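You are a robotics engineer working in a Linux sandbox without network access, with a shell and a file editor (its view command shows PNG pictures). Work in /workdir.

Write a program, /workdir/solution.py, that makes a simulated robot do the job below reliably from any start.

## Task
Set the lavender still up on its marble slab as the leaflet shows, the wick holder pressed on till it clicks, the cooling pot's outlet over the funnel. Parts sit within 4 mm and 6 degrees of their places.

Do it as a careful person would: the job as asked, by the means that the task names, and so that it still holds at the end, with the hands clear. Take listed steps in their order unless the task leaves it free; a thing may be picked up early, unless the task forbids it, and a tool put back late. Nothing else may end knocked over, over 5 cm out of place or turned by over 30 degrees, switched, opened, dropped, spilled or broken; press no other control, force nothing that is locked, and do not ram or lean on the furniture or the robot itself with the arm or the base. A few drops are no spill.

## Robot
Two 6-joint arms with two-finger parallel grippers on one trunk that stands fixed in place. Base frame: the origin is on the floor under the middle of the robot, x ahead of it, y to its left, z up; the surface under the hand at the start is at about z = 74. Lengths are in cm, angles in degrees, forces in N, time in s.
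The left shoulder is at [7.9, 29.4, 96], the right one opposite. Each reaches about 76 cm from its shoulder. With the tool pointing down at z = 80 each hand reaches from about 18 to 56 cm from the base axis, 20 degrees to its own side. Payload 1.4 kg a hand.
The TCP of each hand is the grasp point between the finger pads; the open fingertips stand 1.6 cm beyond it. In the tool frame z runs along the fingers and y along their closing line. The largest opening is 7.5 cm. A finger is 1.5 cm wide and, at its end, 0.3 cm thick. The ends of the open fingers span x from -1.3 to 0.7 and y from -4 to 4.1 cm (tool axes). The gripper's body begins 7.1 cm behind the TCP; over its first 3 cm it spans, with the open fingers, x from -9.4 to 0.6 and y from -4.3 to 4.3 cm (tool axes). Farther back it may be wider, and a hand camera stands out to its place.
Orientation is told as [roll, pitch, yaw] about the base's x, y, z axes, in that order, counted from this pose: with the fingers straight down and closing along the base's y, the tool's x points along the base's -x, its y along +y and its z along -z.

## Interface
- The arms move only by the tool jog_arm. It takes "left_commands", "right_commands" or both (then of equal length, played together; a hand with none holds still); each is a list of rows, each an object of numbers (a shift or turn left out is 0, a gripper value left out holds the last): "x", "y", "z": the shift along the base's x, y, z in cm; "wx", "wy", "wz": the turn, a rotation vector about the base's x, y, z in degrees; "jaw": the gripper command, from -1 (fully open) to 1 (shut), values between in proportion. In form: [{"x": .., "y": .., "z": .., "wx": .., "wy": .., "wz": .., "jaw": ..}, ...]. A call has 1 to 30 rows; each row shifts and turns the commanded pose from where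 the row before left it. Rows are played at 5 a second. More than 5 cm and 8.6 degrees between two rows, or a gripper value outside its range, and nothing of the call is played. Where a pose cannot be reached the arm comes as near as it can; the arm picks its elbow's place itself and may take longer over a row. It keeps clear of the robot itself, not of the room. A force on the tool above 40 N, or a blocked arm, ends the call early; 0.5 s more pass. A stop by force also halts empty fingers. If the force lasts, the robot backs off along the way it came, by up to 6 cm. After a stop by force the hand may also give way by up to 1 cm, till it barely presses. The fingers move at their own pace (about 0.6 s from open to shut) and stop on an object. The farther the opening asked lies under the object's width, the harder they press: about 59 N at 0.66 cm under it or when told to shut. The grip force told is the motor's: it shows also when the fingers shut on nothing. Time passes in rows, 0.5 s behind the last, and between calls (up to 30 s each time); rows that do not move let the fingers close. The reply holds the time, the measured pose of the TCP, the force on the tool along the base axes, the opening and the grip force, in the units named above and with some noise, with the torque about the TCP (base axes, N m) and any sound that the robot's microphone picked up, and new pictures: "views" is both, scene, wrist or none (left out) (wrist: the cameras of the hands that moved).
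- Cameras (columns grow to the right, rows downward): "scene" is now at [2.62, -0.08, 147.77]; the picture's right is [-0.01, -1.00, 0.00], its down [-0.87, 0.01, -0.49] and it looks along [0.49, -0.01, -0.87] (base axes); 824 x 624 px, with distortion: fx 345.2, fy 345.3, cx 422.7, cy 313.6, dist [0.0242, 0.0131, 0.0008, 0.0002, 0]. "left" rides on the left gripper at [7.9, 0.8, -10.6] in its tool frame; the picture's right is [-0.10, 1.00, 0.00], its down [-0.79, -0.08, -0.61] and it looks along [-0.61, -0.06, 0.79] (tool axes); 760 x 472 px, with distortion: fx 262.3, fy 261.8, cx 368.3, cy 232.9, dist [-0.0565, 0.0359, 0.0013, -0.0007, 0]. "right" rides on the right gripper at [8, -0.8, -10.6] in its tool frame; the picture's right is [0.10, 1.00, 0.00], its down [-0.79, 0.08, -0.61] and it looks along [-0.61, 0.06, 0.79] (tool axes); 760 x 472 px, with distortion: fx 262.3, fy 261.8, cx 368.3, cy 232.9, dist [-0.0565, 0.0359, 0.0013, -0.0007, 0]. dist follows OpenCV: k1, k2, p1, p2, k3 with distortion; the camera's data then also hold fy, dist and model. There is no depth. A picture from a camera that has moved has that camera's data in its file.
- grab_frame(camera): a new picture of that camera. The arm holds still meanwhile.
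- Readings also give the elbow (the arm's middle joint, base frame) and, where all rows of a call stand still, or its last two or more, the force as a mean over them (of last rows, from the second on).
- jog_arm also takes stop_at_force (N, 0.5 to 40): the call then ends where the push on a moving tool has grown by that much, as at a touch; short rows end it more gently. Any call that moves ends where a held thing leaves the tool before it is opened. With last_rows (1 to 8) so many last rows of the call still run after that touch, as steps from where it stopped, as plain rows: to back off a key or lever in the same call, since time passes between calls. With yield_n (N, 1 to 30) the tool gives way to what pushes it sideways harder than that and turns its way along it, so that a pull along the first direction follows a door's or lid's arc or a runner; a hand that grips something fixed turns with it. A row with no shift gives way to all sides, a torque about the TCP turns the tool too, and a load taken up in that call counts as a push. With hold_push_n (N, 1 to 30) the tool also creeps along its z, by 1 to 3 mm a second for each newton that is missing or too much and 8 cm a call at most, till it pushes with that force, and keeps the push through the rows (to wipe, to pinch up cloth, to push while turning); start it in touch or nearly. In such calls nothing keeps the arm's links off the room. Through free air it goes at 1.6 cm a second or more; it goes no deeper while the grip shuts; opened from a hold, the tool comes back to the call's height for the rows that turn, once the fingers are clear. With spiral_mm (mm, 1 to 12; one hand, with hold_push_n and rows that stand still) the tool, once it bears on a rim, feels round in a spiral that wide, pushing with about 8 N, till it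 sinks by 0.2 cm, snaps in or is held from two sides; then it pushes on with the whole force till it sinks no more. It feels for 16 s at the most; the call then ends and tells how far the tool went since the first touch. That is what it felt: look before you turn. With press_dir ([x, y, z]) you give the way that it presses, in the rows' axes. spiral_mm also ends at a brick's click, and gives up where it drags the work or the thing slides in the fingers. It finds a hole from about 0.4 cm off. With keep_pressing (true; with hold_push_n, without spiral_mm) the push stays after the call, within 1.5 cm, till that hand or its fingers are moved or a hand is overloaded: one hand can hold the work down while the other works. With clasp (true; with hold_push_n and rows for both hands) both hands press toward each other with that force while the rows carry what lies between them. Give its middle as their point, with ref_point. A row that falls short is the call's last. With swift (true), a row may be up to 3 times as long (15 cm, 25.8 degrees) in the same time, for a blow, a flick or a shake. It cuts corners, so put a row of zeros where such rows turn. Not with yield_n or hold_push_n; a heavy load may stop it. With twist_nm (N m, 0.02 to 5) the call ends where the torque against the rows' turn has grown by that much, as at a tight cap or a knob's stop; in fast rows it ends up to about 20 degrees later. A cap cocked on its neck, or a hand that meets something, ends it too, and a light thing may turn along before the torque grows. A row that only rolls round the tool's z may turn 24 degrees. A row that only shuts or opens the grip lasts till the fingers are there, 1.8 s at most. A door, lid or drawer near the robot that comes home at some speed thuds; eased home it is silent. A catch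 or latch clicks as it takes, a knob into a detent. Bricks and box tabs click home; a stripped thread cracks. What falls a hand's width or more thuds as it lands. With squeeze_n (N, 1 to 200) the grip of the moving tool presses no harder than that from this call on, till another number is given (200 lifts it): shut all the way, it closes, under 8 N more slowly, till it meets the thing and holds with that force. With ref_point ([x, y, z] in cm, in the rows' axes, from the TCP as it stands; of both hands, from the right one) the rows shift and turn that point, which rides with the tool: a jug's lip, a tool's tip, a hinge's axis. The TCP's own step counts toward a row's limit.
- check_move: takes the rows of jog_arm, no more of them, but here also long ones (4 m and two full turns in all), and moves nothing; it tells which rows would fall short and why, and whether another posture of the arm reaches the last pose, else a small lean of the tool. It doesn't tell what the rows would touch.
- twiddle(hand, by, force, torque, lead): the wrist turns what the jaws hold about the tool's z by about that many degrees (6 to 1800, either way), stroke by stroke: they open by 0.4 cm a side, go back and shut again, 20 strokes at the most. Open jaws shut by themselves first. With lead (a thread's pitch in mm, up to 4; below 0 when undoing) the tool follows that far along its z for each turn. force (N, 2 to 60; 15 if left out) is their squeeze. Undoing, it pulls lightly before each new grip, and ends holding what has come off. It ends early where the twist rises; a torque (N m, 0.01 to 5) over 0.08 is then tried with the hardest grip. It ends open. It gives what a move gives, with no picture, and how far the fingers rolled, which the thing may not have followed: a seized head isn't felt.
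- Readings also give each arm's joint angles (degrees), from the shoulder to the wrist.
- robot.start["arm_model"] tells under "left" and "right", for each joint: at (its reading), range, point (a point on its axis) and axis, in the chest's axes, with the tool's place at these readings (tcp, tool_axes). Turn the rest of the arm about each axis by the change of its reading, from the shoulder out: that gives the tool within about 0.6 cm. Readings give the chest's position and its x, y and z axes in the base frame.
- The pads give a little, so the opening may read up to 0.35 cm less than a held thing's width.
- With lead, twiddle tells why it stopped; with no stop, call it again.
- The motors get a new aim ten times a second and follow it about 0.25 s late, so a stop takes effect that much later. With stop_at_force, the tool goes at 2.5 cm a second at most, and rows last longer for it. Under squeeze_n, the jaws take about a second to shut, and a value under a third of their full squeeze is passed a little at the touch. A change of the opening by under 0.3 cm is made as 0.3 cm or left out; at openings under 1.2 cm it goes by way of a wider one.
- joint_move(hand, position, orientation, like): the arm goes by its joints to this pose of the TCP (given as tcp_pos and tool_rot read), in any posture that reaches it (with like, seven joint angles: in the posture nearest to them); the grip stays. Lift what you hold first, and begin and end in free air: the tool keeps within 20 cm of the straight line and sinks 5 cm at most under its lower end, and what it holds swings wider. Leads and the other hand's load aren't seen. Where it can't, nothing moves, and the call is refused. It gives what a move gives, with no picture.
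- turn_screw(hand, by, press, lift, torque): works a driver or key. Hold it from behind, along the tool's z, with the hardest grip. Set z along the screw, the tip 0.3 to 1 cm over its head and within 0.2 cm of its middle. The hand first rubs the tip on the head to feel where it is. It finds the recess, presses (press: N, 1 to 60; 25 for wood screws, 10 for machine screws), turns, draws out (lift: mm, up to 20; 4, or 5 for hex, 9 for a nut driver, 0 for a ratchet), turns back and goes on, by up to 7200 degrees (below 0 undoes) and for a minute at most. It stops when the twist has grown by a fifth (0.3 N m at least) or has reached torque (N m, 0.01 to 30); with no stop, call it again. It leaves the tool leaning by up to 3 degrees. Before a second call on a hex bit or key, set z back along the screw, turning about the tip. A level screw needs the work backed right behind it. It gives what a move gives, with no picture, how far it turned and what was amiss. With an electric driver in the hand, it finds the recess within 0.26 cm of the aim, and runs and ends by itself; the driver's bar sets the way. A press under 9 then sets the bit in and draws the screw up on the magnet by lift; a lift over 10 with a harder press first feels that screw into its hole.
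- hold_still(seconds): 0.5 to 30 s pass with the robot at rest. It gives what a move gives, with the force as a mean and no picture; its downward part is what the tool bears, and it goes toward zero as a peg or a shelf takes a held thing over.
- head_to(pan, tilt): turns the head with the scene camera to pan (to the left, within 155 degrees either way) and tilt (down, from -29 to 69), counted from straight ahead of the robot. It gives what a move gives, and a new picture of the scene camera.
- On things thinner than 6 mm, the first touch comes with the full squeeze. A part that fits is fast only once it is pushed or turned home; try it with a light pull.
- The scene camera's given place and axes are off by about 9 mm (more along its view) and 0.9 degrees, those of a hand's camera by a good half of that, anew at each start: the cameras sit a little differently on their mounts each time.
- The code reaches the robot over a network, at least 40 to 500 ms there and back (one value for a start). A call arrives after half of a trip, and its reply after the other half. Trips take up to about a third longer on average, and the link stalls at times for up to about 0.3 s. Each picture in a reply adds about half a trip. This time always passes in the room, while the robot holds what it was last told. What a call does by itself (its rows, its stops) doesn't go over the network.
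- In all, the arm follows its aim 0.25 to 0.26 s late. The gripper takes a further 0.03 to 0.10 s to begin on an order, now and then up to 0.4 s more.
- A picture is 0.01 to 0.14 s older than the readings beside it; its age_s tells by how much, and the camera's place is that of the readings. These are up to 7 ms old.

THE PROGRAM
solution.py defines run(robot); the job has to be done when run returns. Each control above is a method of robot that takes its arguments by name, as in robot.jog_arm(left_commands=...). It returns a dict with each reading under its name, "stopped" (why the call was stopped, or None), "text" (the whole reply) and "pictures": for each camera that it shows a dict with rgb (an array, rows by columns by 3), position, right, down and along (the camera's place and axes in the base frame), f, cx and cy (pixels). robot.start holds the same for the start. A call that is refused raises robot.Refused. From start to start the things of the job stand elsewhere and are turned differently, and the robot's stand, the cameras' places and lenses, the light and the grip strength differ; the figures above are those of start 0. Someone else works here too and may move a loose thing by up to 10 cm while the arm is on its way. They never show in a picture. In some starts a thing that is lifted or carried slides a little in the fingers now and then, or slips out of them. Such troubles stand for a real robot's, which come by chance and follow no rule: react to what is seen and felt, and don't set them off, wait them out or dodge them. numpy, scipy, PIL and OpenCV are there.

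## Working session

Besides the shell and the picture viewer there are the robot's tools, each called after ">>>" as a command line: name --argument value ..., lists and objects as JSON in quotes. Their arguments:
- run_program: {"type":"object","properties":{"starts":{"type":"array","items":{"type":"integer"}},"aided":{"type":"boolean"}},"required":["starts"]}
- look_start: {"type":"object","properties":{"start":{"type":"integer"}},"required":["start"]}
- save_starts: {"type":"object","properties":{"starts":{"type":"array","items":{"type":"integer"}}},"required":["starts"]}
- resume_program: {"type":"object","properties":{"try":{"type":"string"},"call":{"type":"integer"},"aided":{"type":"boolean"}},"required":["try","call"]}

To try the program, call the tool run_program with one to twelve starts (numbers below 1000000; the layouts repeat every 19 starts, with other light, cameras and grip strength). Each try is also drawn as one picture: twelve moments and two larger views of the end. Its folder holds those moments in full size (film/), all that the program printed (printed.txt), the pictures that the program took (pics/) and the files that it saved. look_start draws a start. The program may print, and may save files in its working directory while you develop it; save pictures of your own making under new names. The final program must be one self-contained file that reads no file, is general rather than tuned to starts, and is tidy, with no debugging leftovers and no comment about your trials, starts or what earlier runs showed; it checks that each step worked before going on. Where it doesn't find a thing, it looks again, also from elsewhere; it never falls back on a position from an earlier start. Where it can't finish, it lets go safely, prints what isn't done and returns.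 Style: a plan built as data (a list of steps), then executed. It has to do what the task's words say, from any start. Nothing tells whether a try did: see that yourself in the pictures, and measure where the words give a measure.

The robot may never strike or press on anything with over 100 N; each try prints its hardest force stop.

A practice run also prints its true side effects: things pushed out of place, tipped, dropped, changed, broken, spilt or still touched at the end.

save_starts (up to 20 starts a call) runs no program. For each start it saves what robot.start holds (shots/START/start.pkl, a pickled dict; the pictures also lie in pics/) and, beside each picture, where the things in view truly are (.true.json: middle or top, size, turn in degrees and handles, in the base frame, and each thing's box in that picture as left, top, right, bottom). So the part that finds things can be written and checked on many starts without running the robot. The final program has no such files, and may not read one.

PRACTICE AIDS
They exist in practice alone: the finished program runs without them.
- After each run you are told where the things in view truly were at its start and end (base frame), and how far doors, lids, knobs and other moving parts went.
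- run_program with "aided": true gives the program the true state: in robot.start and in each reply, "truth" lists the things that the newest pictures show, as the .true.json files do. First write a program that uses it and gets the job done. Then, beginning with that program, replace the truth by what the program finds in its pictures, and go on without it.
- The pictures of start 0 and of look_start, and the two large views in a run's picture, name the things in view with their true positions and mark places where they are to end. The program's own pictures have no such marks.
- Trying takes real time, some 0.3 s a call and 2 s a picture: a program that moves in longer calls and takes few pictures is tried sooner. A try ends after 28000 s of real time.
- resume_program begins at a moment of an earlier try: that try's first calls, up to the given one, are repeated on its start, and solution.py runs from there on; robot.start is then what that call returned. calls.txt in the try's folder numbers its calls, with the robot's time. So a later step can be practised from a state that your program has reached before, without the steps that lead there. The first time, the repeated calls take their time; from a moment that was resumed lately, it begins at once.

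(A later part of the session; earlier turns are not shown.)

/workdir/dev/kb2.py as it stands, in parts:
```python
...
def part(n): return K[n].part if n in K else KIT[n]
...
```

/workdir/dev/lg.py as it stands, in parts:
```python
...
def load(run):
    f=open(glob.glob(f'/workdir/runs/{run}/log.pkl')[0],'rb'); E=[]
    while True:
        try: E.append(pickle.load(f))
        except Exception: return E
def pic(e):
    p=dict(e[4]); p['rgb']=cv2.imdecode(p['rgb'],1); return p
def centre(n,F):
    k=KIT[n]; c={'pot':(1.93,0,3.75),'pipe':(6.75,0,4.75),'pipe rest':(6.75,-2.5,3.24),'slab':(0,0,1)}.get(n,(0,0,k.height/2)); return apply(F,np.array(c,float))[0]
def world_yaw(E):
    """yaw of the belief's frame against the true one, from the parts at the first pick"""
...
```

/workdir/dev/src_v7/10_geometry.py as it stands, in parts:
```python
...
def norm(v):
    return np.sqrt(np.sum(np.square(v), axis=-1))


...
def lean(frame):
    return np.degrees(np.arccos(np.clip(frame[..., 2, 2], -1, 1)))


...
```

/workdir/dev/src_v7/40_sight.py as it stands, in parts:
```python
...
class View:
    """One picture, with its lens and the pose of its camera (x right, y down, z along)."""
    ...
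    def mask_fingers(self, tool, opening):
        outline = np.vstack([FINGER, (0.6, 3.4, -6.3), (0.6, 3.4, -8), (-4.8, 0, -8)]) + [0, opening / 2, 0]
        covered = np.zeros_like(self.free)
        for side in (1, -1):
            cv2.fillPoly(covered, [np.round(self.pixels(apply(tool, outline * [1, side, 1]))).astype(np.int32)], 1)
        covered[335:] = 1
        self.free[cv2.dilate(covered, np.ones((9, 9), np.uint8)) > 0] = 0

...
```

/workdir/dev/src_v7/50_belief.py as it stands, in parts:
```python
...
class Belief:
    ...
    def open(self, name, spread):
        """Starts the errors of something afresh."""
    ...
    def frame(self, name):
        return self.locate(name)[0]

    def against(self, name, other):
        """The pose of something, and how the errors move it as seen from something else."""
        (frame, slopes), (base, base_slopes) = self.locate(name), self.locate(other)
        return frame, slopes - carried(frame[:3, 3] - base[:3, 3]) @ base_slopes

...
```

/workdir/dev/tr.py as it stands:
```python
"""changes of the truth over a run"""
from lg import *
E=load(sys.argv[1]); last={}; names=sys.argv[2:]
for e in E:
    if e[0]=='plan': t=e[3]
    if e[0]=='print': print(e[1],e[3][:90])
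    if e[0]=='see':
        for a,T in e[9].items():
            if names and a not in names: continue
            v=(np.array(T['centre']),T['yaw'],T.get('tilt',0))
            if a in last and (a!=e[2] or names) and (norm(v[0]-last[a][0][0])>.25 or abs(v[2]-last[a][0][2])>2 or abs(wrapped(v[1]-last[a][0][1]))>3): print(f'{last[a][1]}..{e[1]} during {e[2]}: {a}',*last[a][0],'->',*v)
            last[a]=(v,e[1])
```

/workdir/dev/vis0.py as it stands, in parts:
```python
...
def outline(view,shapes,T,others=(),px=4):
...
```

```bash
cd /workdir/dev; export OMP_NUM_THREADS=1 OPENBLAS_NUM_THREADS=1; cat > hr.py <<'EOF'
"""held-part fits: variants against the truth"""
from lg import *
import time
def variants(view,part,expected,spread,others):
    out={}
    g=S.guesses; paint=part.paint
    for k in ('paint','plain','exp'):
        part.paint=paint if k=='paint' else None
        S.guesses=(lambda o,p,e,s,x:([e],g(o,p,e,s,x)[1])) if k=='exp' else g
        out[k]=S.fit(view,part,expected,spread,others)
    part.paint=paint; S.guesses=g
    return out
R=[]
for run in sys.argv[2:]:
    E=load(run); W=world_yaw(E)
    for e in E:
        if e[0]!='see' or not e[6]: continue
        _,n,step,cam,p,before,doubts,Q,F,T,stack=e; (name,mishap),=doubts.items(); sc=pickle.loads(before)
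        if mishap is None or not sc.carriers.get(name) or name not in T or cam=='head': continue
        st=next(s for s in PLAN if s.part==name); ref=st.onto
        if not('place' in stack and ref in T and ref in F and Q.get(ref,(0,))[0]>.3): continue
        true=centre(ref,F[ref])+W.T@(np.array(T[name]['centre'])-T[ref]['centre'])
        v=View(pic(e)); v.eye=F[cam]; h=cam.split()[0]; v.mask_fingers(F[h],sc.openings[h])
        fr,sl=sc.against(name,cam); own=sl[:,sc.slots[name]]; sp=sl@sc.covariance@sl.T; expected=F[cam]@np.linalg.inv(sc.frame(cam))@fr
        others=[(KIT[m],F[m]) for m in sc.things if m!=name]; r=dict(run=run,n=n,name=name,tilt=T[name].get('tilt',0),before=norm(centre(name,expected)-true),after=norm(centre(name,F[name])-true))
        for tag,s in (('n',sp),('u',sp+own@mishap@own.T)):
            for k,f in variants(v,KIT[name],expected,s,others).items():
                r[tag+k]=f and (f.quality,f.surprise,norm(centre(name,f.frame)-true),lean(f.frame),f.outline.weights.sum(),f.outline.share)
        R.append(r)
    pickle.dump(R,open(sys.argv[1],'wb'))
EOF
(timeout 3000 python hr.py hr_a.pkl 035_start37 035_start32 035_start36 030_start12 029_start44 029_start46 027_start40 > hr_a.log 2>&1 &) ; (timeout 3000 python hr.py hr_b.pkl 035_start33 035_start34 035_start35 030_start13 030_start14 029_start45 029_start47 029_start49 > hr_b.log 2>&1 &); sleep 5; python lg.py 035_start36 40 60 | cut -c1-200; python lg.py 035_start36 130 142 | cut -c1-200;  python lg.py 035_start34 140 152 | cut -c1-200
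```

```text
40 t92 r251 attempt/place/lower/look 1r  [43.94 -1.69 78.48] F [-3.  3.  3.] w 4.29 
   see40 sla52 ped70 fla49 the60 bur71 | true-sla [-0.6  9.3  2. ] err [ 0.   -0.03  0.03] tilt 1/0.2
41 t94 r261 attempt/place/release/push 4r  [43.87 -1.77 78.51] F [-4.  4.  2.] w 4.29 
42 t96 r267 attempt/place/release/set_opening 1r  [43.9  -1.72 78.56] F [-0. -0. -0.] w 6.38 
43 t98 r273 attempt/place/release/glide 7r  [43.94 -1.64 83.03] F [ 1.  0. -3.] w 6.38 
   see43 sla52 ped64 pot49 dom57 coi54 fun55 fla41 the65 bur64 | true-sla [-0.6  9.2  2. ] err [ 0.07  0.05 -0.02] tilt 0/0.0
PLAN wick holder onto burner left cost 4.5 pitch 50
44 t106 r298 attempt/pick/go/catch_up 0r  [44.   -1.72 83.24] F [-0. -0. -3.] w 6.38 
45 t111 r309 attempt/pick/go/travel 17r  [72.72 27.31 80.96] F [2. 0. 2.] w 4.08 
   see45 col66 wic62 | true-sla [28.4 38.2 -0.1] err [-0.18  0.03  0.04] tilt 0/0.0
46 t113 r317 attempt/pick/glide 7r  [72.73 27.16 77.1 ] F [-2.  0.  2.] w 4.08 
   see46 wic52 | true-sla [28.4 38.2 -0.1] err [-0.11  0.04  0.04] tilt 0/0.0
47 t115 r321 attempt/pick/glide 4r  [72.8  26.98 76.39] F [-8.  1.  2.] w 4.08 
48 t116 r324 attempt/pick/trim 3r  [72.85 26.91 76.5 ] F [-3. -0. -0.] w 4.08 
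49 t118 r328 attempt/pick/set_opening 1r {'squeeze_n': 60.0} [72.87 26.86 76.49] F [-2. -0.  1.] w 1.98 
50 t120 r336 attempt/pick/glide 7r  [72.84 26.91 81.01] F [-1.  0. -3.] w 1.98 
   load 0.07
   see50 col63 wic46 | true-sla [28.4 38.1  4.3] err [-0.05  0.17 -0.06] tilt 0/0.2
51 t125 r359 attempt/place/carry/go/travel 21r  [43.62 -1.96 82.78] F [ 3. -2. -2.] w 1.98 
   load 0.15
   see51 sla50 boi56 pip59 pip59 bur57 coi60 dom61 fla55 fun39 the51 wic35 | true-bur [ 0.1 -0.1  4. ] err [-0.27 -0.04  1.4 ] tilt 1/1.5
PRINT Trouble with the wick holder: the wick holder hangs so that it can't be put in its place.
52 t128 r373 attempt/recover/set_down/glide 4r  [43.65 -1.95 84.3 ] F [ 1.  1. -4.] w 1.98 
   load 0.15
53 t133 r397 attempt/recover/set_down/place/carry/go/travel 22r  [46.9  34.81 78.14] F [-8. -4.  2.] w 1.98 
   load 0.11
   see53 sie73 col62 dom64 wic27/16 | true-bur [ 2.8 35.1  0.9] err [-0.1   0.27  1.16] tilt 92/97.0
PRINT Trouble with the wick holder: the wick holder hangs so that it can't be put in its place.
54 t136 r409 attempt/recover/set_down/glide 4r  [46.91 34.76 79.64] F [ 4.  2. -3.] w 1.98 
   load 0.09
55 t142 r443 attempt/recover/set_down/place/carry/go/travel 26r  [ 34.07 -12.47  78.49] F [-0. -0.  2.] w 1.98 
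   load 0.13
   see55 sla36 ped59 pip54 coi52 bur54 fla55 fun66 the57 wic51 | true-bur [ -9.2 -10.8  -0.3] err [-1.07  0.39 -0.13] tilt 5/2.7
56 t145 r456 attempt/recover/set_down/place/lower/glide 5r  [ 34.33 -12.79  78.38] F [1. 0. 3.] w 1.98 
   load 0.11
   see56 sla50 ped57 pip48 coi58 bur57 fla43 fun56 the52 wic70 | true-bur [ -8.9 -11.2  -0.4] err [-0.95  0.4  -0.22] tilt 8/0.8
57 t147 r468 attempt/recover/set_down/place/lower/poise/trim/trim 3r  [ 34.27 -12.58  77.65] F [-1.  1.  2.] w 1.98 
58 t148 r475 attempt/recover/set_down/place/lower/sink/trim/trim 3r  [ 34.17 -12.36  77.11] F [-1.  2.  2.] w 1.98 
59 t149 r482 attempt/recover/set_down/place/lower/look 1r  [ 34.17 -12.36  77.1 ] F [-1.  2.  2.] w 1.98 
   see59 sla50 ped64 pip63 coi55 bur55 fun67 the72 wic66 | true-bur [ -9.1 -10.7  -1.7] err [-1.   0.4 -0.2] tilt 6/1.2
60 t151 r489 attempt/recover/set_down/place/release/set_opening 1r  [ 34.12 -12.39  77.08] F [-1.  1.  3.] w 4.08 
130 t314 r1313 attempt/place/lower/glide 5r  [43.92 -1.61 94.18] F [0. 0. 1.] w 5.7 
   load 0.81
   see130 sla54 boi66 pip82 pip52 ped73 pot55 dom61 coi40 fun56 the65 col54 | true-boi [-0.4 -0.3  7.2] err [ 0.15 -0.07  0.01] tilt 0/0.1
131 t317 r1325 attempt/place/lower/poise/trim/trim 3r  [44.13 -1.3  94.  ] F [-2.  1. -0.] w 5.7 
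132 t318 r1331 attempt/place/lower/sink/trim/trim 3r  [44.01 -1.25 93.69] F [ 5. -4. -1.] w 5.7 
133 t319 r1339 attempt/place/lower/sink/trim/trim 3r  [44.07 -1.28 92.87] F [-1. -1.  1.] w 5.7 
134 t321 r1350 attempt/place/lower/sink/glide 4r  [44.09 -1.26 92.45] F [-1. -1.  1.] w 5.7 
135 t322 r1356 attempt/place/lower/look 1r  [44.09 -1.25 92.43] F [-1. -0.  1.] w 5.7 
   see135 sla54 boi59 pip82 pip46 ped71 pot49 dom67 coi45 the61 col53 | true-boi [0.  0.1 5.5] err [-0.03 -0.09 -0.03] tilt 0/0.3
136 t324 r1374 attempt/place/release/push 4r  [44.09 -1.27 92.31] F [-1. -0.  4.] w 5.7 
137 t326 r1390 attempt/place/release/set_opening 1r  [44.05 -1.29 92.37] F [1. 0. 0.] w 7.5 
138 t328 r1398 attempt/place/release/glide 7r  [44.08 -1.28 96.93] F [ 0.  0. -3.] w 7.5 
   see138 sla54 boi55 pip78 pip39 pot51 ped72 dom63 coi43 fun62 the51 col52 | true-boi [-0.1  0.1  5.3] err [ 0.06 -0.09  0.04] tilt 0/0.0
PLAN sieve onto column left cost 1.4 pitch 35
139 t330 r1406 attempt/pick/go/catch_up 0r  [44.1  -1.28 96.98] F [-0. -0. -3.] w 7.5 
140 t334 r1421 attempt/pick/go/travel 17r  [37.75 39.12 84.87] F [ 0. -1.  4.] w 3.34 
   see140 sla53 boi60 tri47 dom57 pot50 coi50 ped45 bur49 sie14/7 | true-sla [-10.   43.3   2. ] err [ 3.2   5.64 -0.01] tilt 0/0.0
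PRINT Trouble with the sieve: the sieve is not where it should be.
141 t336 r1425 attempt/recover/withdraw/set_opening 1r  [37.75 39.12 84.86] F [-0. -0.  2.] w 3.34 
142 t339 r1433 attempt/recover/withdraw/glide 11r  [37.83 39.07 95.78] F [ 0. -0. -3.] w 3.34 
140 t327 r1426 attempt/place/lower/poise/trim/trim 3r  [27.59  2.1  99.21] F [2. 1. 2.] w 1.19 
141 t329 r1433 attempt/place/lower/poise/trim/trim 3r  [27.53  2.12 99.11] F [-2.  1.  0.] w 1.19 
142 t330 r1440 attempt/place/lower/sink/trim/trim 3r  [27.61  2.09 98.53] F [-2.  1.  0.] w 1.19 
143 t331 r1452 attempt/place/lower/sink/trim/trim 3r  [27.55  2.07 98.04] F [-2.  2. -0.] w 1.19 
144 t333 r1472 attempt/place/lower/sink/glide 7r  [27.62  2.19 95.82] F [ 4. -2.  0.] w 1.19 
145 t335 r1487 attempt/place/lower/sink/glide 5r  [27.77  2.23 94.54] F [ 1. -1.  3.] w 1.19 
146 t336 r1499 attempt/place/lower/look 1r  [27.77  2.23 94.54] F [-0. -0.  3.] w 1.19 
   see146 sla57 col66 pot65 fla43 fun64 the34 sie69 | true-col [ 0.1 -0.1  1.7] err [-0.05  0.04  0.06] tilt 0/0.2
147 t338 r1519 attempt/place/release/set_opening 1r  [27.84  2.21 94.52] F [ 0. -1.  3.] w 3.29 
148 t340 r1530 attempt/place/release/glide 7r  [27.92  2.16 99.  ] F [ 0.  0. -3.] w 3.29 
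   see148 sla56 col62 pip70 pot56 fla39 fun63 the47 sie67 | true-col [ 0.1 -0.1  1.7] err [-0.03  0.06 -0.07] tilt 0/0.0
PLAN dome onto column left cost 1.2 pitch 35
149 t343 r1541 attempt/pick/go/catch_up 0r  [27.95  2.14 99.05] F [ 0.  1. -1.] w 3.29 
150 t348 r1560 attempt/pick/go/travel 21r  [42.37 43.89 85.06] F [ 1. -1.  2.] w 4.3 
   see150 dom8 | true-sla [17.7 47.4  2.3] err [-7.98  2.75 -0.  ] tilt 0/0.0
PRINT Trouble with the dome: the dome is not where it should be.
151 t349 r1565 attempt/recover/withdraw/set_opening 1r  [42.36 43.9  85.04] F [1. 0. 3.] w 4.3 
152 t352 r1574 attempt/recover/withdraw/glide 11r  [42.61 43.84 96.12] F [ 0. -0. -2.] w 4.3 
```

```bash
cd /workdir/dev; export OMP_NUM_THREADS=1 OPENBLAS_NUM_THREADS=1; cat /workdir/runs/035_start29/printed.txt; python lg.py 035_start29 20 110 | cut -c1-210; python tr.py 035_start29 burner column
```

```text
[33] Trouble with the burner: the held thing left the tool (practice).
[78] Trouble with the burner: the burner stands elsewhere than it seemed.
[82] Trouble with the burner: the burner stands elsewhere than it seemed.
[89] Trouble with the burner: the fingers did not close on the burner as they should.
[96] Trouble with the burner: no arm can take the burner to its place.
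[96] Trouble with the burner: no arm can take the burner to its place.
[96] Trouble with the burner: no arm can take the burner to its place.
[96] Trouble with the burner: no arm can take the burner to its place.
[96] Trouble with the burner: no arm can take the burner to its place.
[96] Trouble with the burner: no arm can take the burner to its place.
[96] Trouble with the burner: no arm can take the burner to its place.
[96] Trouble with the burner: no arm can take the burner to its place.
[96] Stopped: the burner does not get to its place.
[98] Not done: burner onto slab, wick holder onto burner, trivet onto slab, boiler onto trivet, column onto boiler, sieve onto column, dome onto column, flask onto slab, funnel onto flask, pedestal onto slab, pot onto pedestal, coil onto pot, pipe onto dome, thermometer onto pipe.
calls 98 sim 366.2 real 1239
20 t48 r132 tour/peer/go/catch_up 0r  [ 49.03 -37.45  95.13] F [-0.  0.  3.] w 7.49 
21 t52 r141 tour/peer/go/travel 16r  [41.63 -4.79 97.61] F [4. 2. 0.] w 7.49 
   see21 tri30 boi34 sie30 dom23 col29 bur37 wic63
22 t54 r145 tour/peer/go/catch_up 0r  [41.62 -4.79 97.61] F [4. 2. 1.] w 7.49 
23 t58 r155 tour/peer/go/travel 16r  [ 32.55 -20.89  94.5 ] F [0. 1. 1.] w 7.49 
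   see23 sla55 ped50 coi44 tri37 boi38 fun33
PLAN burner onto slab left cost 1.1 pitch 25
24 t61 r164 attempt/pick/park/go/catch_up 0r  [ 32.52 -20.91  94.48] F [-1.  0.  2.] w 7.49 
25 t63 r169 attempt/pick/park/go/travel 10r  [ 24.97 -48.1  100.08] F [ 1.  0. -2.] w 7.49 
26 t64 r172 attempt/pick/go/catch_up 0r  [ 25.03  48.26 100.37] F [ 2.  0. -2.] w 7.49 
27 t67 r178 attempt/pick/go/travel 10r  [43.09 39.77 81.66] F [0. 0. 3.] w 6.41 
   see27 bur61 | true-sla [-2.8 54.2  0.6] err [ 0.36  1.25 -0.01] tilt 0/0.0
28 t70 r185 attempt/pick/glide 8r  [43.21 40.39 77.71] F [1. 0. 2.] w 6.41 
   see28 bur53 | true-sla [-2.8 54.2  0.6] err [ 0.34  1.22 -0.01] tilt 0/0.0
29 t72 r189 attempt/pick/glide 4r  [42.81 40.54 76.75] F [0. 0. 2.] w 6.41 
30 t73 r192 attempt/pick/trim 3r  [43.04 40.7  77.16] F [ 2.  1. -3.] w 6.41 
31 t74 r196 attempt/pick/set_opening 1r {'squeeze_n': 60.0} [43.02 40.74 77.2 ] F [4. 0. 0.] w 4.28 
32 t76 r205 attempt/pick/glide 7r  [43.24 40.76 81.65] F [-0. -1. -4.] w 4.28 
   load 0.75
   see32 bur61 | true-sla [-2.7 54.3  5. ] err [0.52 1.12 0.17] tilt 0/0.8
33 t83 r223 attempt/place/carry/go/travel 21r  [53.39  5.97 93.69] F [-0. -0.  0.] w 0.0 
PRINT Trouble with the burner: the held thing left the tool (practice).
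34 t84 r225 attempt/recover/withdraw/set_opening 1r  [53.4   5.98 93.69] F [ 0. -1.  0.] w 6.37 
35 t86 r231 attempt/recover/withdraw/glide 9r  [ 53.62   5.85 101.67] F [-7.  4. -4.] w 6.37 
36 t87 r234 attempt/find/search_from_head/park/go/catch_up 0r  [ 53.63   5.91 101.77] F [-8.  5. -4.] w 6.37 
37 t91 r241 attempt/find/search_from_head/park/go/travel 16r  [ 25.01  47.99 100.07] F [4. 2. 1.] w 6.37 
38 t92 r245 attempt/find/search_from_head 0r  [ 24.96 -48.23 100.36] F [ 1. -1. -1.] w 7.49 
   see38 lea74 sla61 pip66 pip55 pot49 coi65 tri66 boi63 ped64 sie51 dom65 col49 fla53 fun58 the62 wic57 | true-sla [ 9.5 28.8  0.9] err [-56.46 -13.79 -74.36] tilt 148/155.3
39 t95 r252 attempt/find/track_down/close_views/peer/go/catch_up 0r  [ 24.99  47.95 100.08] F [3. 2. 2.] w 6.37 
40 t99 r261 attempt/find/track_down/close_views/peer/go/travel 16r  [49.26  9.05 98.8 ] F [-4.  2. -1.] w 7.49 
   see40 sla58 boi32 pip61 pot48 pip36 col46 fla36 fun34 wic64 | true-sla [ 9.5 28.8  0.9] err [-56.42 -13.83 -74.36] tilt 148/155.4
41 t100 r264 attempt/find/track_down/close_views/peer/park/go/catch_up 0r  [49.29  9.02 98.79] F [-4.  2. -2.] w 7.49 
42 t104 r271 attempt/find/track_down/close_views/peer/park/go/travel 15r  [ 25.06  48.13 100.09] F [4. 2. 1.] w 7.49 
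43 t105 r272 attempt/find/track_down/close_views/peer/go/catch_up 0r  [ 24.96 -48.27 100.48] F [ 2. -1. -0.] w 7.49 
44 t109 r283 attempt/find/track_down/close_views/peer/go/travel 19r  [48.65  3.52 97.1 ] F [-5. -4. -2.] w 7.49 
   see44 tri53 boi39 dom36 col27 wic63 | true-sla [ 9.5 28.8  0.9] err [-56.53 -13.97 -74.36] tilt 148/155.4
45 t115 r300 attempt/find/track_down/close_views/peer/go/catch_up 0r  [48.72  3.61 97.13] F [-4. -4. -2.] w 7.49 
46 t117 r308 attempt/find/track_down/close_views/peer/go/travel 8r  [43.14 -5.76 83.06] F [0. 1. 1.] w 7.49 
   see46 sla49 pot52 tri28 boi38 sie40 wic49 | true-sla [ 9.5 28.8  0.9] err [-56.57 -14.02 -74.37] tilt 148/155.4
47 t118 r312 attempt/find/track_down/close_views/peer/park/go/catch_up 0r  [43.18 -5.85 83.05] F [-0. -0.  2.] w 7.49 
48 t122 r323 attempt/find/track_down/close_views/peer/park/go/travel 15r  [ 25.05 -47.9  100.05] F [ 3. -2.  1.] w 7.49 
49 t123 r326 attempt/find/track_down/close_views/peer/go/catch_up 0r  [ 24.88  48.06 100.09] F [3. 3. 1.] w 7.49 
50 t128 r338 attempt/find/track_down/close_views/peer/go/travel 19r  [43.85 -2.56 84.61] F [-4.  5.  0.] w 7.49 
   see50 sla52/9 boi47 pot45 ped75 fla43 fun41
51 t140 r377 attempt/find/track_down/close_views/peer/park/go/catch_up 0r  [43.94 -2.7  84.65] F [-4.  4.  0.] w 7.49 
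52 t144 r387 attempt/find/track_down/close_views/peer/park/go/travel 18r  [24.96 47.98 99.98] F [3. 2. 1.] w 7.49 
53 t145 r389 attempt/find/track_down/close_views/peer/go/catch_up 0r  [ 24.89 -47.83 100.09] F [ 3. -2.  0.] w 7.49 
54 t149 r399 attempt/find/track_down/close_views/peer/go/travel 14r  [ 43.78 -15.7   83.21] F [ 1. -1.  1.] w 7.49 
   see54 sla49 pot62 tri30 sie42 the53 wic48
55 t150 r403 attempt/find/track_down/close_views/peer/go/catch_up 0r  [ 43.77 -15.7   83.19] F [ 1. -0.  2.] w 7.49 
56 t153 r412 attempt/find/track_down/close_views/peer/go/travel 12r  [ 44.03 -12.61  83.39] F [-4. -3. -0.] w 7.49 
   see56 sla53 ped63 pot41 fla34 fun34 wic46 the59
57 t165 r449 attempt/find/track_down/close_views/peer/go/catch_up 0r  [ 44.11 -12.49  83.44] F [-4. -2. -0.] w 7.49 
58 t168 r458 attempt/find/track_down/close_views/peer/go/travel 9r  [ 44.14 -24.34  83.38] F [ 4.  2. -0.] w 7.49 
   see58 sla47 pip73 pot39 fla49 boi33 fun48 col43 wic44
59 t169 r462 attempt/find/track_down/close_views/peer/go/catch_up 0r  [ 44.14 -24.35  83.38] F [ 4.  2. -0.] w 7.49 
60 t172 r473 attempt/find/track_down/close_views/peer/go/travel 12r  [ 45.67 -26.68  83.36] F [-6.  1. -0.] w 7.49 
   see60 sla52 pip61 ped61 boi35
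61 t184 r521 attempt/find/track_down/leads/tour/peer/park/go/catch_up 0r  [ 45.78 -26.71  83.33] F [-4.  0.  0.] w 7.49 
62 t188 r536 attempt/find/track_down/leads/tour/peer/park/go/travel 17r  [ 25.02 -48.06 100.08] F [-0.  1. -2.] w 7.49 
63 t189 r539 attempt/find/track_down/leads/tour/peer/go/catch_up 0r  [ 24.71  47.82 100.02] F [ 1.  0. -0.] w 7.49 
64 t192 r551 attempt/find/track_down/leads/tour/peer/go/travel 12r  [ 37.29  26.59 100.6 ] F [-4.  1. -2.] w 7.49 
65 t194 r560 attempt/find/track_down/close_views/peer/park/go/catch_up 0r  [ 37.31  26.57 100.62] F [-4.  2. -2.] w 7.49 
66 t197 r571 attempt/find/track_down/close_views/peer/park/go/travel 11r  [ 25.02  48.02 100.02] F [4. 3. 2.] w 7.49 
67 t198 r574 attempt/find/track_down/close_views/peer/go/catch_up 0r  [ 25.06 -48.12 100.22] F [ 0.  0. -2.] w 7.49 
68 t202 r588 attempt/find/track_down/close_views/peer/go/travel 15r  [ 52.99 -18.15  81.76] F [ 0. -1.  2.] w 7.49 
   see68 sla50 pip66 pot37 pip46 boi44 col30 the55 wic46
69 t203 r593 attempt/find/track_down/close_views/peer/go/catch_up 0r  [ 52.98 -18.15  81.72] F [-1.  0.  3.] w 7.49 
70 t206 r605 attempt/find/track_down/close_views/peer/go/travel 12r  [ 54.03 -25.97  86.63] F [-7.  1. -1.] w 7.49 
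   see70 sla49 pot44 tri29 col27 sie40
71 t214 r635 attempt/find/track_down/leads/tour/peer/park/go/catch_up 0r  [ 54.1  -26.02  86.66] F [-6.  1. -0.] w 7.49 
72 t218 r649 attempt/find/track_down/leads/tour/peer/park/go/travel 17r  [ 24.99 -47.97 100.  ] F [ 3. -2.  1.] w 7.49 
73 t219 r654 attempt/find/track_down/leads/tour/peer/go/catch_up 0r  [ 24.81  47.94 100.  ] F [3. 2. 0.] w 7.49 
74 t221 r665 attempt/find/track_down/leads/tour/peer/go/travel 10r  [48.01 40.73 96.99] F [-5. -0. -2.] w 7.49 
75 t223 r672 attempt/find/track_down/close_views/peer/go/catch_up 0r  [48.04 40.73 97.01] F [-6. -0. -2.] w 7.49 
76 t226 r681 attempt/find/track_down/close_views/peer/go/travel 9r  [61.93 28.18 83.31] F [-6.  0.  2.] w 7.49 
   see76 dom45 boi59 col50
PLAN burner onto  left cost 7.4 pitch 135
77 t257 r819 attempt/pick/go/catch_up 0r  [62.25 28.02 83.42] F [-5. -0.  1.] w 7.49 
78 t258 r828 attempt/pick/go/travel 6r  [61.6  27.48 80.09] F [1. 0. 2.] w 5.76 
   see78 dom40 boi56 col46 bur39
PRINT Trouble with the burner: the burner stands elsewhere than it seemed.
79 t260 r832 attempt/recover/withdraw/set_opening 1r  [61.54 27.49 80.04] F [2. 0. 3.] w 5.76 
80 t263 r842 attempt/recover/withdraw/glide 12r  [61.81 27.49 91.23] F [-0. -0. -3.] w 5.76 
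PLAN burner onto  left cost 6.4 pitch 135
81 t292 r951 attempt/pick/go/catch_up 0r  [62.03 27.48 92.  ] F [ 2.  1. -2.] w 5.76 
82 t297 r966 attempt/pick/go/travel 16r  [63.42 28.75 80.53] F [0. 0. 2.] w 5.76 
   see82 dom49 boi37 col47 pot37 bur42
PRINT Trouble with the burner: the burner stands elsewhere than it seemed.
83 t298 r970 attempt/recover/withdraw/set_opening 1r  [63.41 28.75 80.5 ] F [1. 0. 2.] w 5.76 
84 t301 r979 attempt/recover/withdraw/glide 12r  [63.7  28.66 91.67] F [ 0.  0. -3.] w 5.76 
PLAN burner onto  left cost 7.5 pitch 135
85 t332 r1114 attempt/pick/go/catch_up 0r  [63.87 28.75 92.49] F [ 0. -1. -2.] w 5.76 
86 t334 r1125 attempt/pick/go/travel 8r  [62.95 30.26 79.72] F [-1. -0.  1.] w 5.76 
   see86 dom42 boi58 col47 fun47 bur31
87 t337 r1135 attempt/pick/glide 7r  [65.27 29.59 76.94] F [-6.  0.  2.] w 5.76 
   see87 dom53 col72 bur22/6
88 t339 r1141 attempt/pick/glide 4r  [65.63 28.85 76.56] F [-7. -0.  2.] w 5.76 
89 t340 r1147 attempt/pick/set_opening 1r {'squeeze_n': 60.0} [65.56 28.83 76.49] F [-7. -0.  2.] w 0.0 
PRINT Trouble with the burner: the fingers did not close on the burner as they should.
90 t341 r1153 attempt/recover/withdraw/set_opening 1r  [65.7  28.81 76.5 ] F [-6.  1.  1.] w 5.76 
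91 t344 r1162 attempt/recover/withdraw/glide 12r  [65.88 28.86 87.65] F [ 1.  0. -3.] w 5.76 
92 t345 r1165 attempt/find/search_from_head/park/go/catch_up 0r  [65.87 28.82 87.67] F [ 0.  0. -2.] w 5.76 
93 t349 r1175 attempt/find/search_from_head/park/go/travel 15r  [ 25.02  48.05 100.02] F [2. 3. 2.] w 5.76 
94 t350 r1181 attempt/find/search_from_head 0r  [ 24.46 -47.82 100.17] F [ 1. -1. -0.] w 7.49 
   see94 lea73 sla60 pip69 pip54 pot51 coi64 tri67 boi61 ped63 sie52 dom65 col12 fla50 fun57 the61 wic59
95 t353 r1190 attempt/find/track_down/close_views/peer/go/catch_up 0r  [ 24.97  48.04 100.01] F [2. 2. 1.] w 5.76 
96 t356 r1203 attempt/find/track_down/close_views/peer/go/travel 15r  [60.69 28.84 82.97] F [-4. -0.  1.] w 7.49 
   see96 dom49 boi52 col12
PRINT Trouble with the burner: no arm can take the burner to its place.
PRINT Trouble with the burner: no arm can take the burner to its place.
PRINT Trouble with the burner: no arm can take the burner to its place.
PRINT Trouble with the burner: no arm can take the burner to its place.
PRINT Trouble with the burner: no arm can take the burner to its place.
PRINT Trouble with the burner: no arm can take the burner to its place.
PRINT Trouble with the burner: no arm can take the burner to its place.
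PRINT Trouble with the burner: no arm can take the burner to its place.
PRINT Stopped: the burner does not get to its place.
97 t363 r1228 park/go/catch_up 0r  [60.78 28.85 83.  ] F [-4.  0.  2.] w 7.49 
98 t366 r1239 park/go/travel 14r  [ 25.03  48.09 100.08] F [3. 2. 2.] w 7.49 
PRINT Not done: burner onto slab, wick holder onto burner, trivet onto slab, boiler onto trivet, column onto boiler, sieve onto column, dome onto column, flask onto slab, funnel onto flask, pedestal onto slab, 
28..32 during burner: burner [43.3 40.5 75.6] -68.0 0 -> [43.4 40.6 80. ] -68.0 0
33 Trouble with the burner: the held thing left the tool (practice).
32..38 during burner: burner [43.4 40.6 80. ] -68.0 0 -> [55.6 15.1 75.9] 86.0 148
78 Trouble with the burner: the burner stands elsewhere than it seemed.
82 Trouble with the burner: the burner stands elsewhere than it seemed.
89 Trouble with the burner: the fingers did not close on the burner as they should.
87..94 during burner: column [67.9 27.1 76.8] 163.0 0 -> [69.1 26.2 76.8] 162.0 0
96 Trouble with the burner: no arm can take the burner to its place.
96 Trouble with the burner: no arm can take the burner to its place.
96 Trouble with the burner: no arm can take the burner to its place.
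96 Trouble with the burner: no arm can take the burner to its place.
96 Trouble with the burner: no arm can take the burner to its place.
96 Trouble with the burner: no arm can take the burner to its place.
96 Trouble with the burner: no arm can take the burner to its place.
96 Trouble with the burner: no arm can take the burner to its place.
96 Stopped: the burner does not get to its place.
98 Not done: burner onto slab, wick holder onto burner, trivet onto slab, boiler onto trivet,
```

```bash
cd /workdir/dev; export OMP_NUM_THREADS=1 OPENBLAS_NUM_THREADS=1; python sv.py 035_start29:38n,40wn,44wn,76w,78w,87w
```

```text
(no output)
```

View /workdir/pics/a.png

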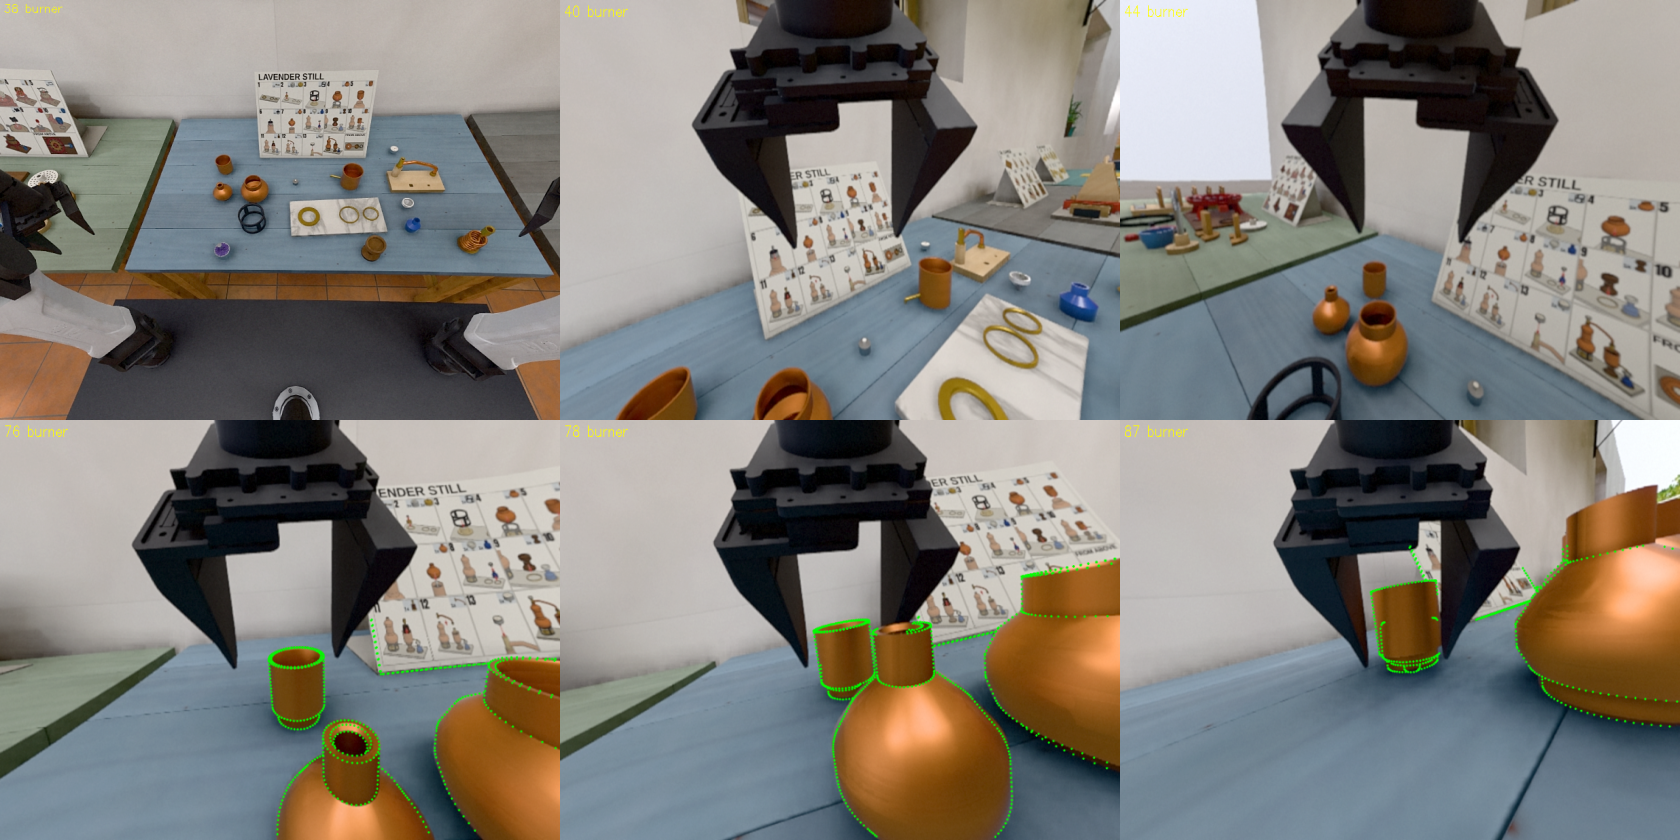

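```bash
cd /workdir/dev; export OMP_NUM_THREADS=1 OPENBLAS_NUM_THREADS=1; cat /workdir/runs/035_start33/printed.txt; python lg.py 035_start33 300 400 | cut -c1-210 | tail -40; python tr.py 035_start33 thermometer; cat hr_a.log hr_b.log; ls -la hr_?.pkl
```

```text
[127] Trouble with the sieve: the held thing left the tool (practice).
[283] Trouble with the thermometer: the held thing left the tool (practice).
[292] Trouble with the thermometer: no arm can take the thermometer to its place.
[292] Trouble with the thermometer: no arm can take the thermometer to its place.
[292] Trouble with the thermometer: no arm can take the thermometer to its place.
[292] Trouble with the thermometer: no arm can take the thermometer to its place.
[292] Trouble with the thermometer: no arm can take the thermometer to its place.
[292] Trouble with the thermometer: no arm can take the thermometer to its place.
[292] Trouble with the thermometer: no arm can take the thermometer to its place.
[292] Trouble with the thermometer: no arm can take the thermometer to its place.
[292] Trouble with the thermometer: no arm can take the thermometer to its place.
[292] Trouble with the thermometer: no arm can take the thermometer to its place.
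[292] Trouble with the thermometer: no arm can take the thermometer to its place.
[292] Stopped: the thermometer does not get to its place.
[294] Not done: thermometer onto pipe.
calls 294 sim 757.6 real 3632
127 Trouble with the sieve: the held thing left the tool (practice).
279..282 during thermometer: thermometer [ 50.1 -36.8  75.1] -49.0 0 -> [ 50.1 -36.8  79.4] -49.0 1
283 Trouble with the thermometer: the held thing left the tool (practice).
282..288 during thermometer: thermometer [ 50.1 -36.8  79.4] -49.0 1 -> [ 53.6 -31.3  75.8] 121.0 141
292 Trouble with the thermometer: no arm can take the thermometer to its place.
292 Trouble with the thermometer: no arm can take the thermometer to its place.
292 Trouble with the thermometer: no arm can take the thermometer to its place.
292 Trouble with the thermometer: no arm can take the thermometer to its place.
292 Trouble with the thermometer: no arm can take the thermometer to its place.
292 Trouble with the thermometer: no arm can take the thermometer to its place.
292 Trouble with the thermometer: no arm can take the thermometer to its place.
292 Trouble with the thermometer: no arm can take the thermometer to its place.
292 Trouble with the thermometer: no arm can take the thermometer to its place.
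292 Trouble with the thermometer: no arm can take the thermometer to its place.
292 Trouble with the thermometer: no arm can take the thermometer to its place.
292 Stopped: the thermometer does not get to its place.
294 Not done: thermometer onto pipe.
-rw-r--r-- 1 agent agent 42907 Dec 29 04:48 hr_a.pkl
-rw-r--r-- 1 agent agent 31457 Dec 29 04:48 hr_b.pkl
```

```bash
cd /workdir/dev; export OMP_NUM_THREADS=1 OPENBLAS_NUM_THREADS=1; python lg.py 035_start33 283 292 | cut -c1-210 | head -24; python sv.py 035_start33:290w,292w,290,292; pgrep -a python
```

```text
283 t697 r2893 attempt/place/carry/go/travel 19r  [ 55.54 -28.96 103.53] F [-0.  0.  0.] w 0.0 
PRINT Trouble with the thermometer: the held thing left the tool (practice).
284 t698 r2896 attempt/recover/withdraw/set_opening 1r  [ 55.55 -28.99 103.49] F [ 0. -1.  1.] w 5.06 
285 t701 r2904 attempt/recover/withdraw/glide 11r  [ 55.46 -29.02 114.49] F [-5.  1. -4.] w 5.06 
286 t702 r2906 attempt/find/search_from_head/park/go/catch_up 0r  [ 55.47 -29.04 114.52] F [-6.  0. -5.] w 5.06 
287 t706 r2914 attempt/find/search_from_head/park/go/travel 15r  [ 25.04 -47.94  99.91] F [ 3. -3.  2.] w 5.06 
288 t707 r2918 attempt/find/search_from_head 0r  [ 25.02 -47.94  99.91] F [ 4. -4.  2.] w 5.06 
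   see288 lea67/6 sla52 pip57 pip84 pot48 coi50 boi68 tri52 col30 dom71 ped31 fla58 fun57 | true-sla [  2.8 -16.7   0.8] err [-53.46  31.35 -74.24] tilt 141/138.2
289 t712 r2929 attempt/find/track_down/close_views/peer/go/catch_up 0r  [ 24.96 -47.92  99.93] F [ 3. -2.  1.] w 5.06 
290 t716 r2940 attempt/find/track_down/close_views/peer/go/travel 18r  [ 51.71 -35.09  81.25] F [-5.  2.  1.] w 7.5 
   see290 pip72 sla64 pot51 fla50 fun50 | true-sla [  2.8 -16.7   0.8] err [-53.46  31.34 -74.24] tilt 141/138.2
291 t718 r2944 attempt/find/track_down/close_views/peer/go/catch_up 0r  [ 51.75 -35.09  81.26] F [-4.  1.  1.] w 7.5 
292 t723 r2958 attempt/find/track_down/close_views/peer/go/travel 23r  [ 54.12 -30.07  82.66] F [-9.  1.  0.] w 7.5 
   see292 pot28/10 pip83 fla54 fun69 | true-sla [  2.8 -16.7   0.8] err [-53.46  31.35 -74.25] tilt 141/138.2
PRINT Trouble with the thermometer: no arm can take the thermometer to its place.
PRINT Trouble with the thermometer: no arm can take the thermometer to its place.
PRINT Trouble with the thermometer: no arm can take the thermometer to its place.
PRINT Trouble with the thermometer: no arm can take the thermometer to its place.
PRINT Trouble with the thermometer: no arm can take the thermometer to its place.
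PRINT Trouble with the thermometer: no arm can take the thermometer to its place.
PRINT Trouble with the thermometer: no arm can take the thermometer to its place.
PRINT Trouble with the thermometer: no arm can take the thermometer to its place.
PRINT Trouble with the thermometer: no arm can take the thermometer to its place.
PRINT Trouble with the thermometer: no arm can take the thermometer to its place.
```

View /workdir/pics/a.png

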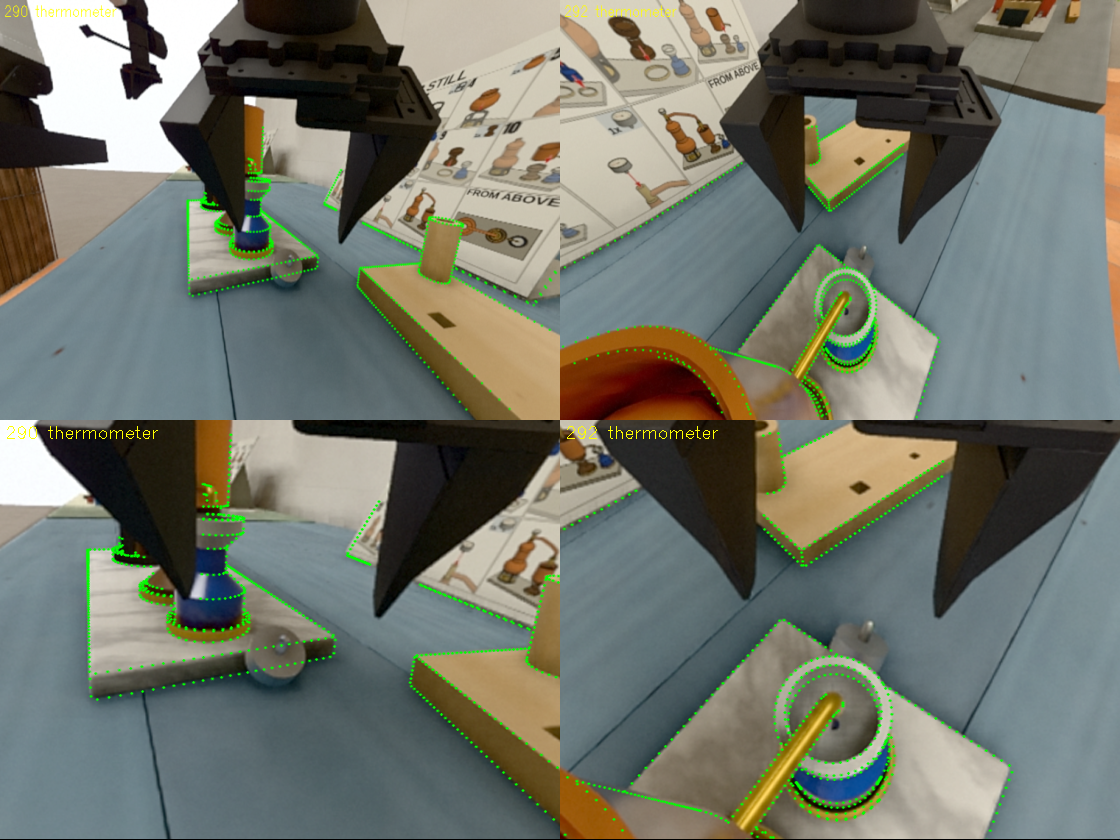

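```bash
cd /workdir/dev; export OMP_NUM_THREADS=1 OPENBLAS_NUM_THREADS=1; while pgrep -f hr.py >/dev/null; do sleep 3; done; cat hr_?.log; cat > hr2.py <<'EOF'
import pickle,sys,numpy as np
R=[r for f in sys.argv[1:] for r in pickle.load(open(f,'rb'))]
print(len(R),'views; logged bad',sum(r['after']>.45 for r in R))
def best(r,tag,ks):
    c=[r[tag+k] for k in ks if r[tag+k]]
    return max(c,key=lambda x:x[0]-.006*x[1]) if c else None
for ks in (('paint',),('paint','exp'),('plain',),('plain','exp'),('paint','plain','exp')):
  for rule,f in (('x1.6',lambda u,n:u>max(1.6*n,.25)),('x1.3',lambda u,n:u>max(1.3*n,.25)),('+.1',lambda u,n:u>max(n+.1,.25)),('+.15',lambda u,n:u>max(n+.15,.25))):
    new=stay=lost=0; L=[]
    for r in R:
        n,u=best(r,'n',ks),best(r,'u',ks)
        if not n: continue
        x=u if u and f(u[0],n[0]) else n
        err=x[2] if x[0]>.22 and x[1]<30 else r['before']
        lost+=x[0]<=.22
        if err>.45:
            if r['before']>.45: stay+=1
            else: new+=1; L.append(f"{r['run'][-2:]}:{r['n']}{r['name'][:3]}{err:.1f}")
    print(ks,rule,'new',new,'stay',stay,'lost',lost,' '.join(L[:9]))
EOF
python hr2.py hr_a.pkl hr_b.pkl
```

```text
527 views; logged bad 40
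('paint',) x1.6 new 6 stay 33 lost 1 37:304the1.1 32:241pot0.5 32:358the1.0 36:51wic1.5 36:248fun0.7 34:329the0.6
('paint',) x1.3 new 5 stay 33 lost 1 37:304the1.1 32:241pot0.5 32:358the1.0 36:51wic1.5 36:248fun0.7
('paint',) +.1 new 6 stay 33 lost 1 37:304the1.1 32:241pot0.5 32:358the1.0 36:51wic1.5 36:248fun0.7 33:49wic2.2
('paint',) +.15 new 5 stay 33 lost 1 37:304the1.1 32:241pot0.5 32:358the1.0 36:51wic1.5 36:248fun0.7
('paint', 'exp') x1.6 new 2 stay 33 lost 0 32:241pot0.5 34:329the0.6
('paint', 'exp') x1.3 new 1 stay 33 lost 0 32:241pot0.5
('paint', 'exp') +.1 new 2 stay 33 lost 0 32:241pot0.5 33:49wic2.2
('paint', 'exp') +.15 new 1 stay 33 lost 0 32:241pot0.5
('plain',) x1.6 new 2 stay 22 lost 0 32:241pot0.5 34:329the0.6
('plain',) x1.3 new 1 stay 18 lost 0 32:241pot0.5
('plain',) +.1 new 2 stay 17 lost 0 32:241pot0.5 33:48wic1.5
('plain',) +.15 new 1 stay 18 lost 0 32:241pot0.5
('plain', 'exp') x1.6 new 2 stay 22 lost 0 32:241pot0.5 34:329the0.6
('plain', 'exp') x1.3 new 1 stay 18 lost 0 32:241pot0.5
('plain', 'exp') +.1 new 2 stay 17 lost 0 32:241pot0.5 33:48wic1.5
('plain', 'exp') +.15 new 1 stay 18 lost 0 32:241pot0.5
('paint', 'plain', 'exp') x1.6 new 2 stay 22 lost 0 32:241pot0.5 34:329the0.6
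('paint', 'plain', 'exp') x1.3 new 1 stay 18 lost 0 32:241pot0.5
('paint', 'plain', 'exp') +.1 new 3 stay 17 lost 0 32:241pot0.5 33:48wic1.5 33:49wic2.2
('paint', 'plain', 'exp') +.15 new 1 stay 18 lost 0 32:241pot0.5
```

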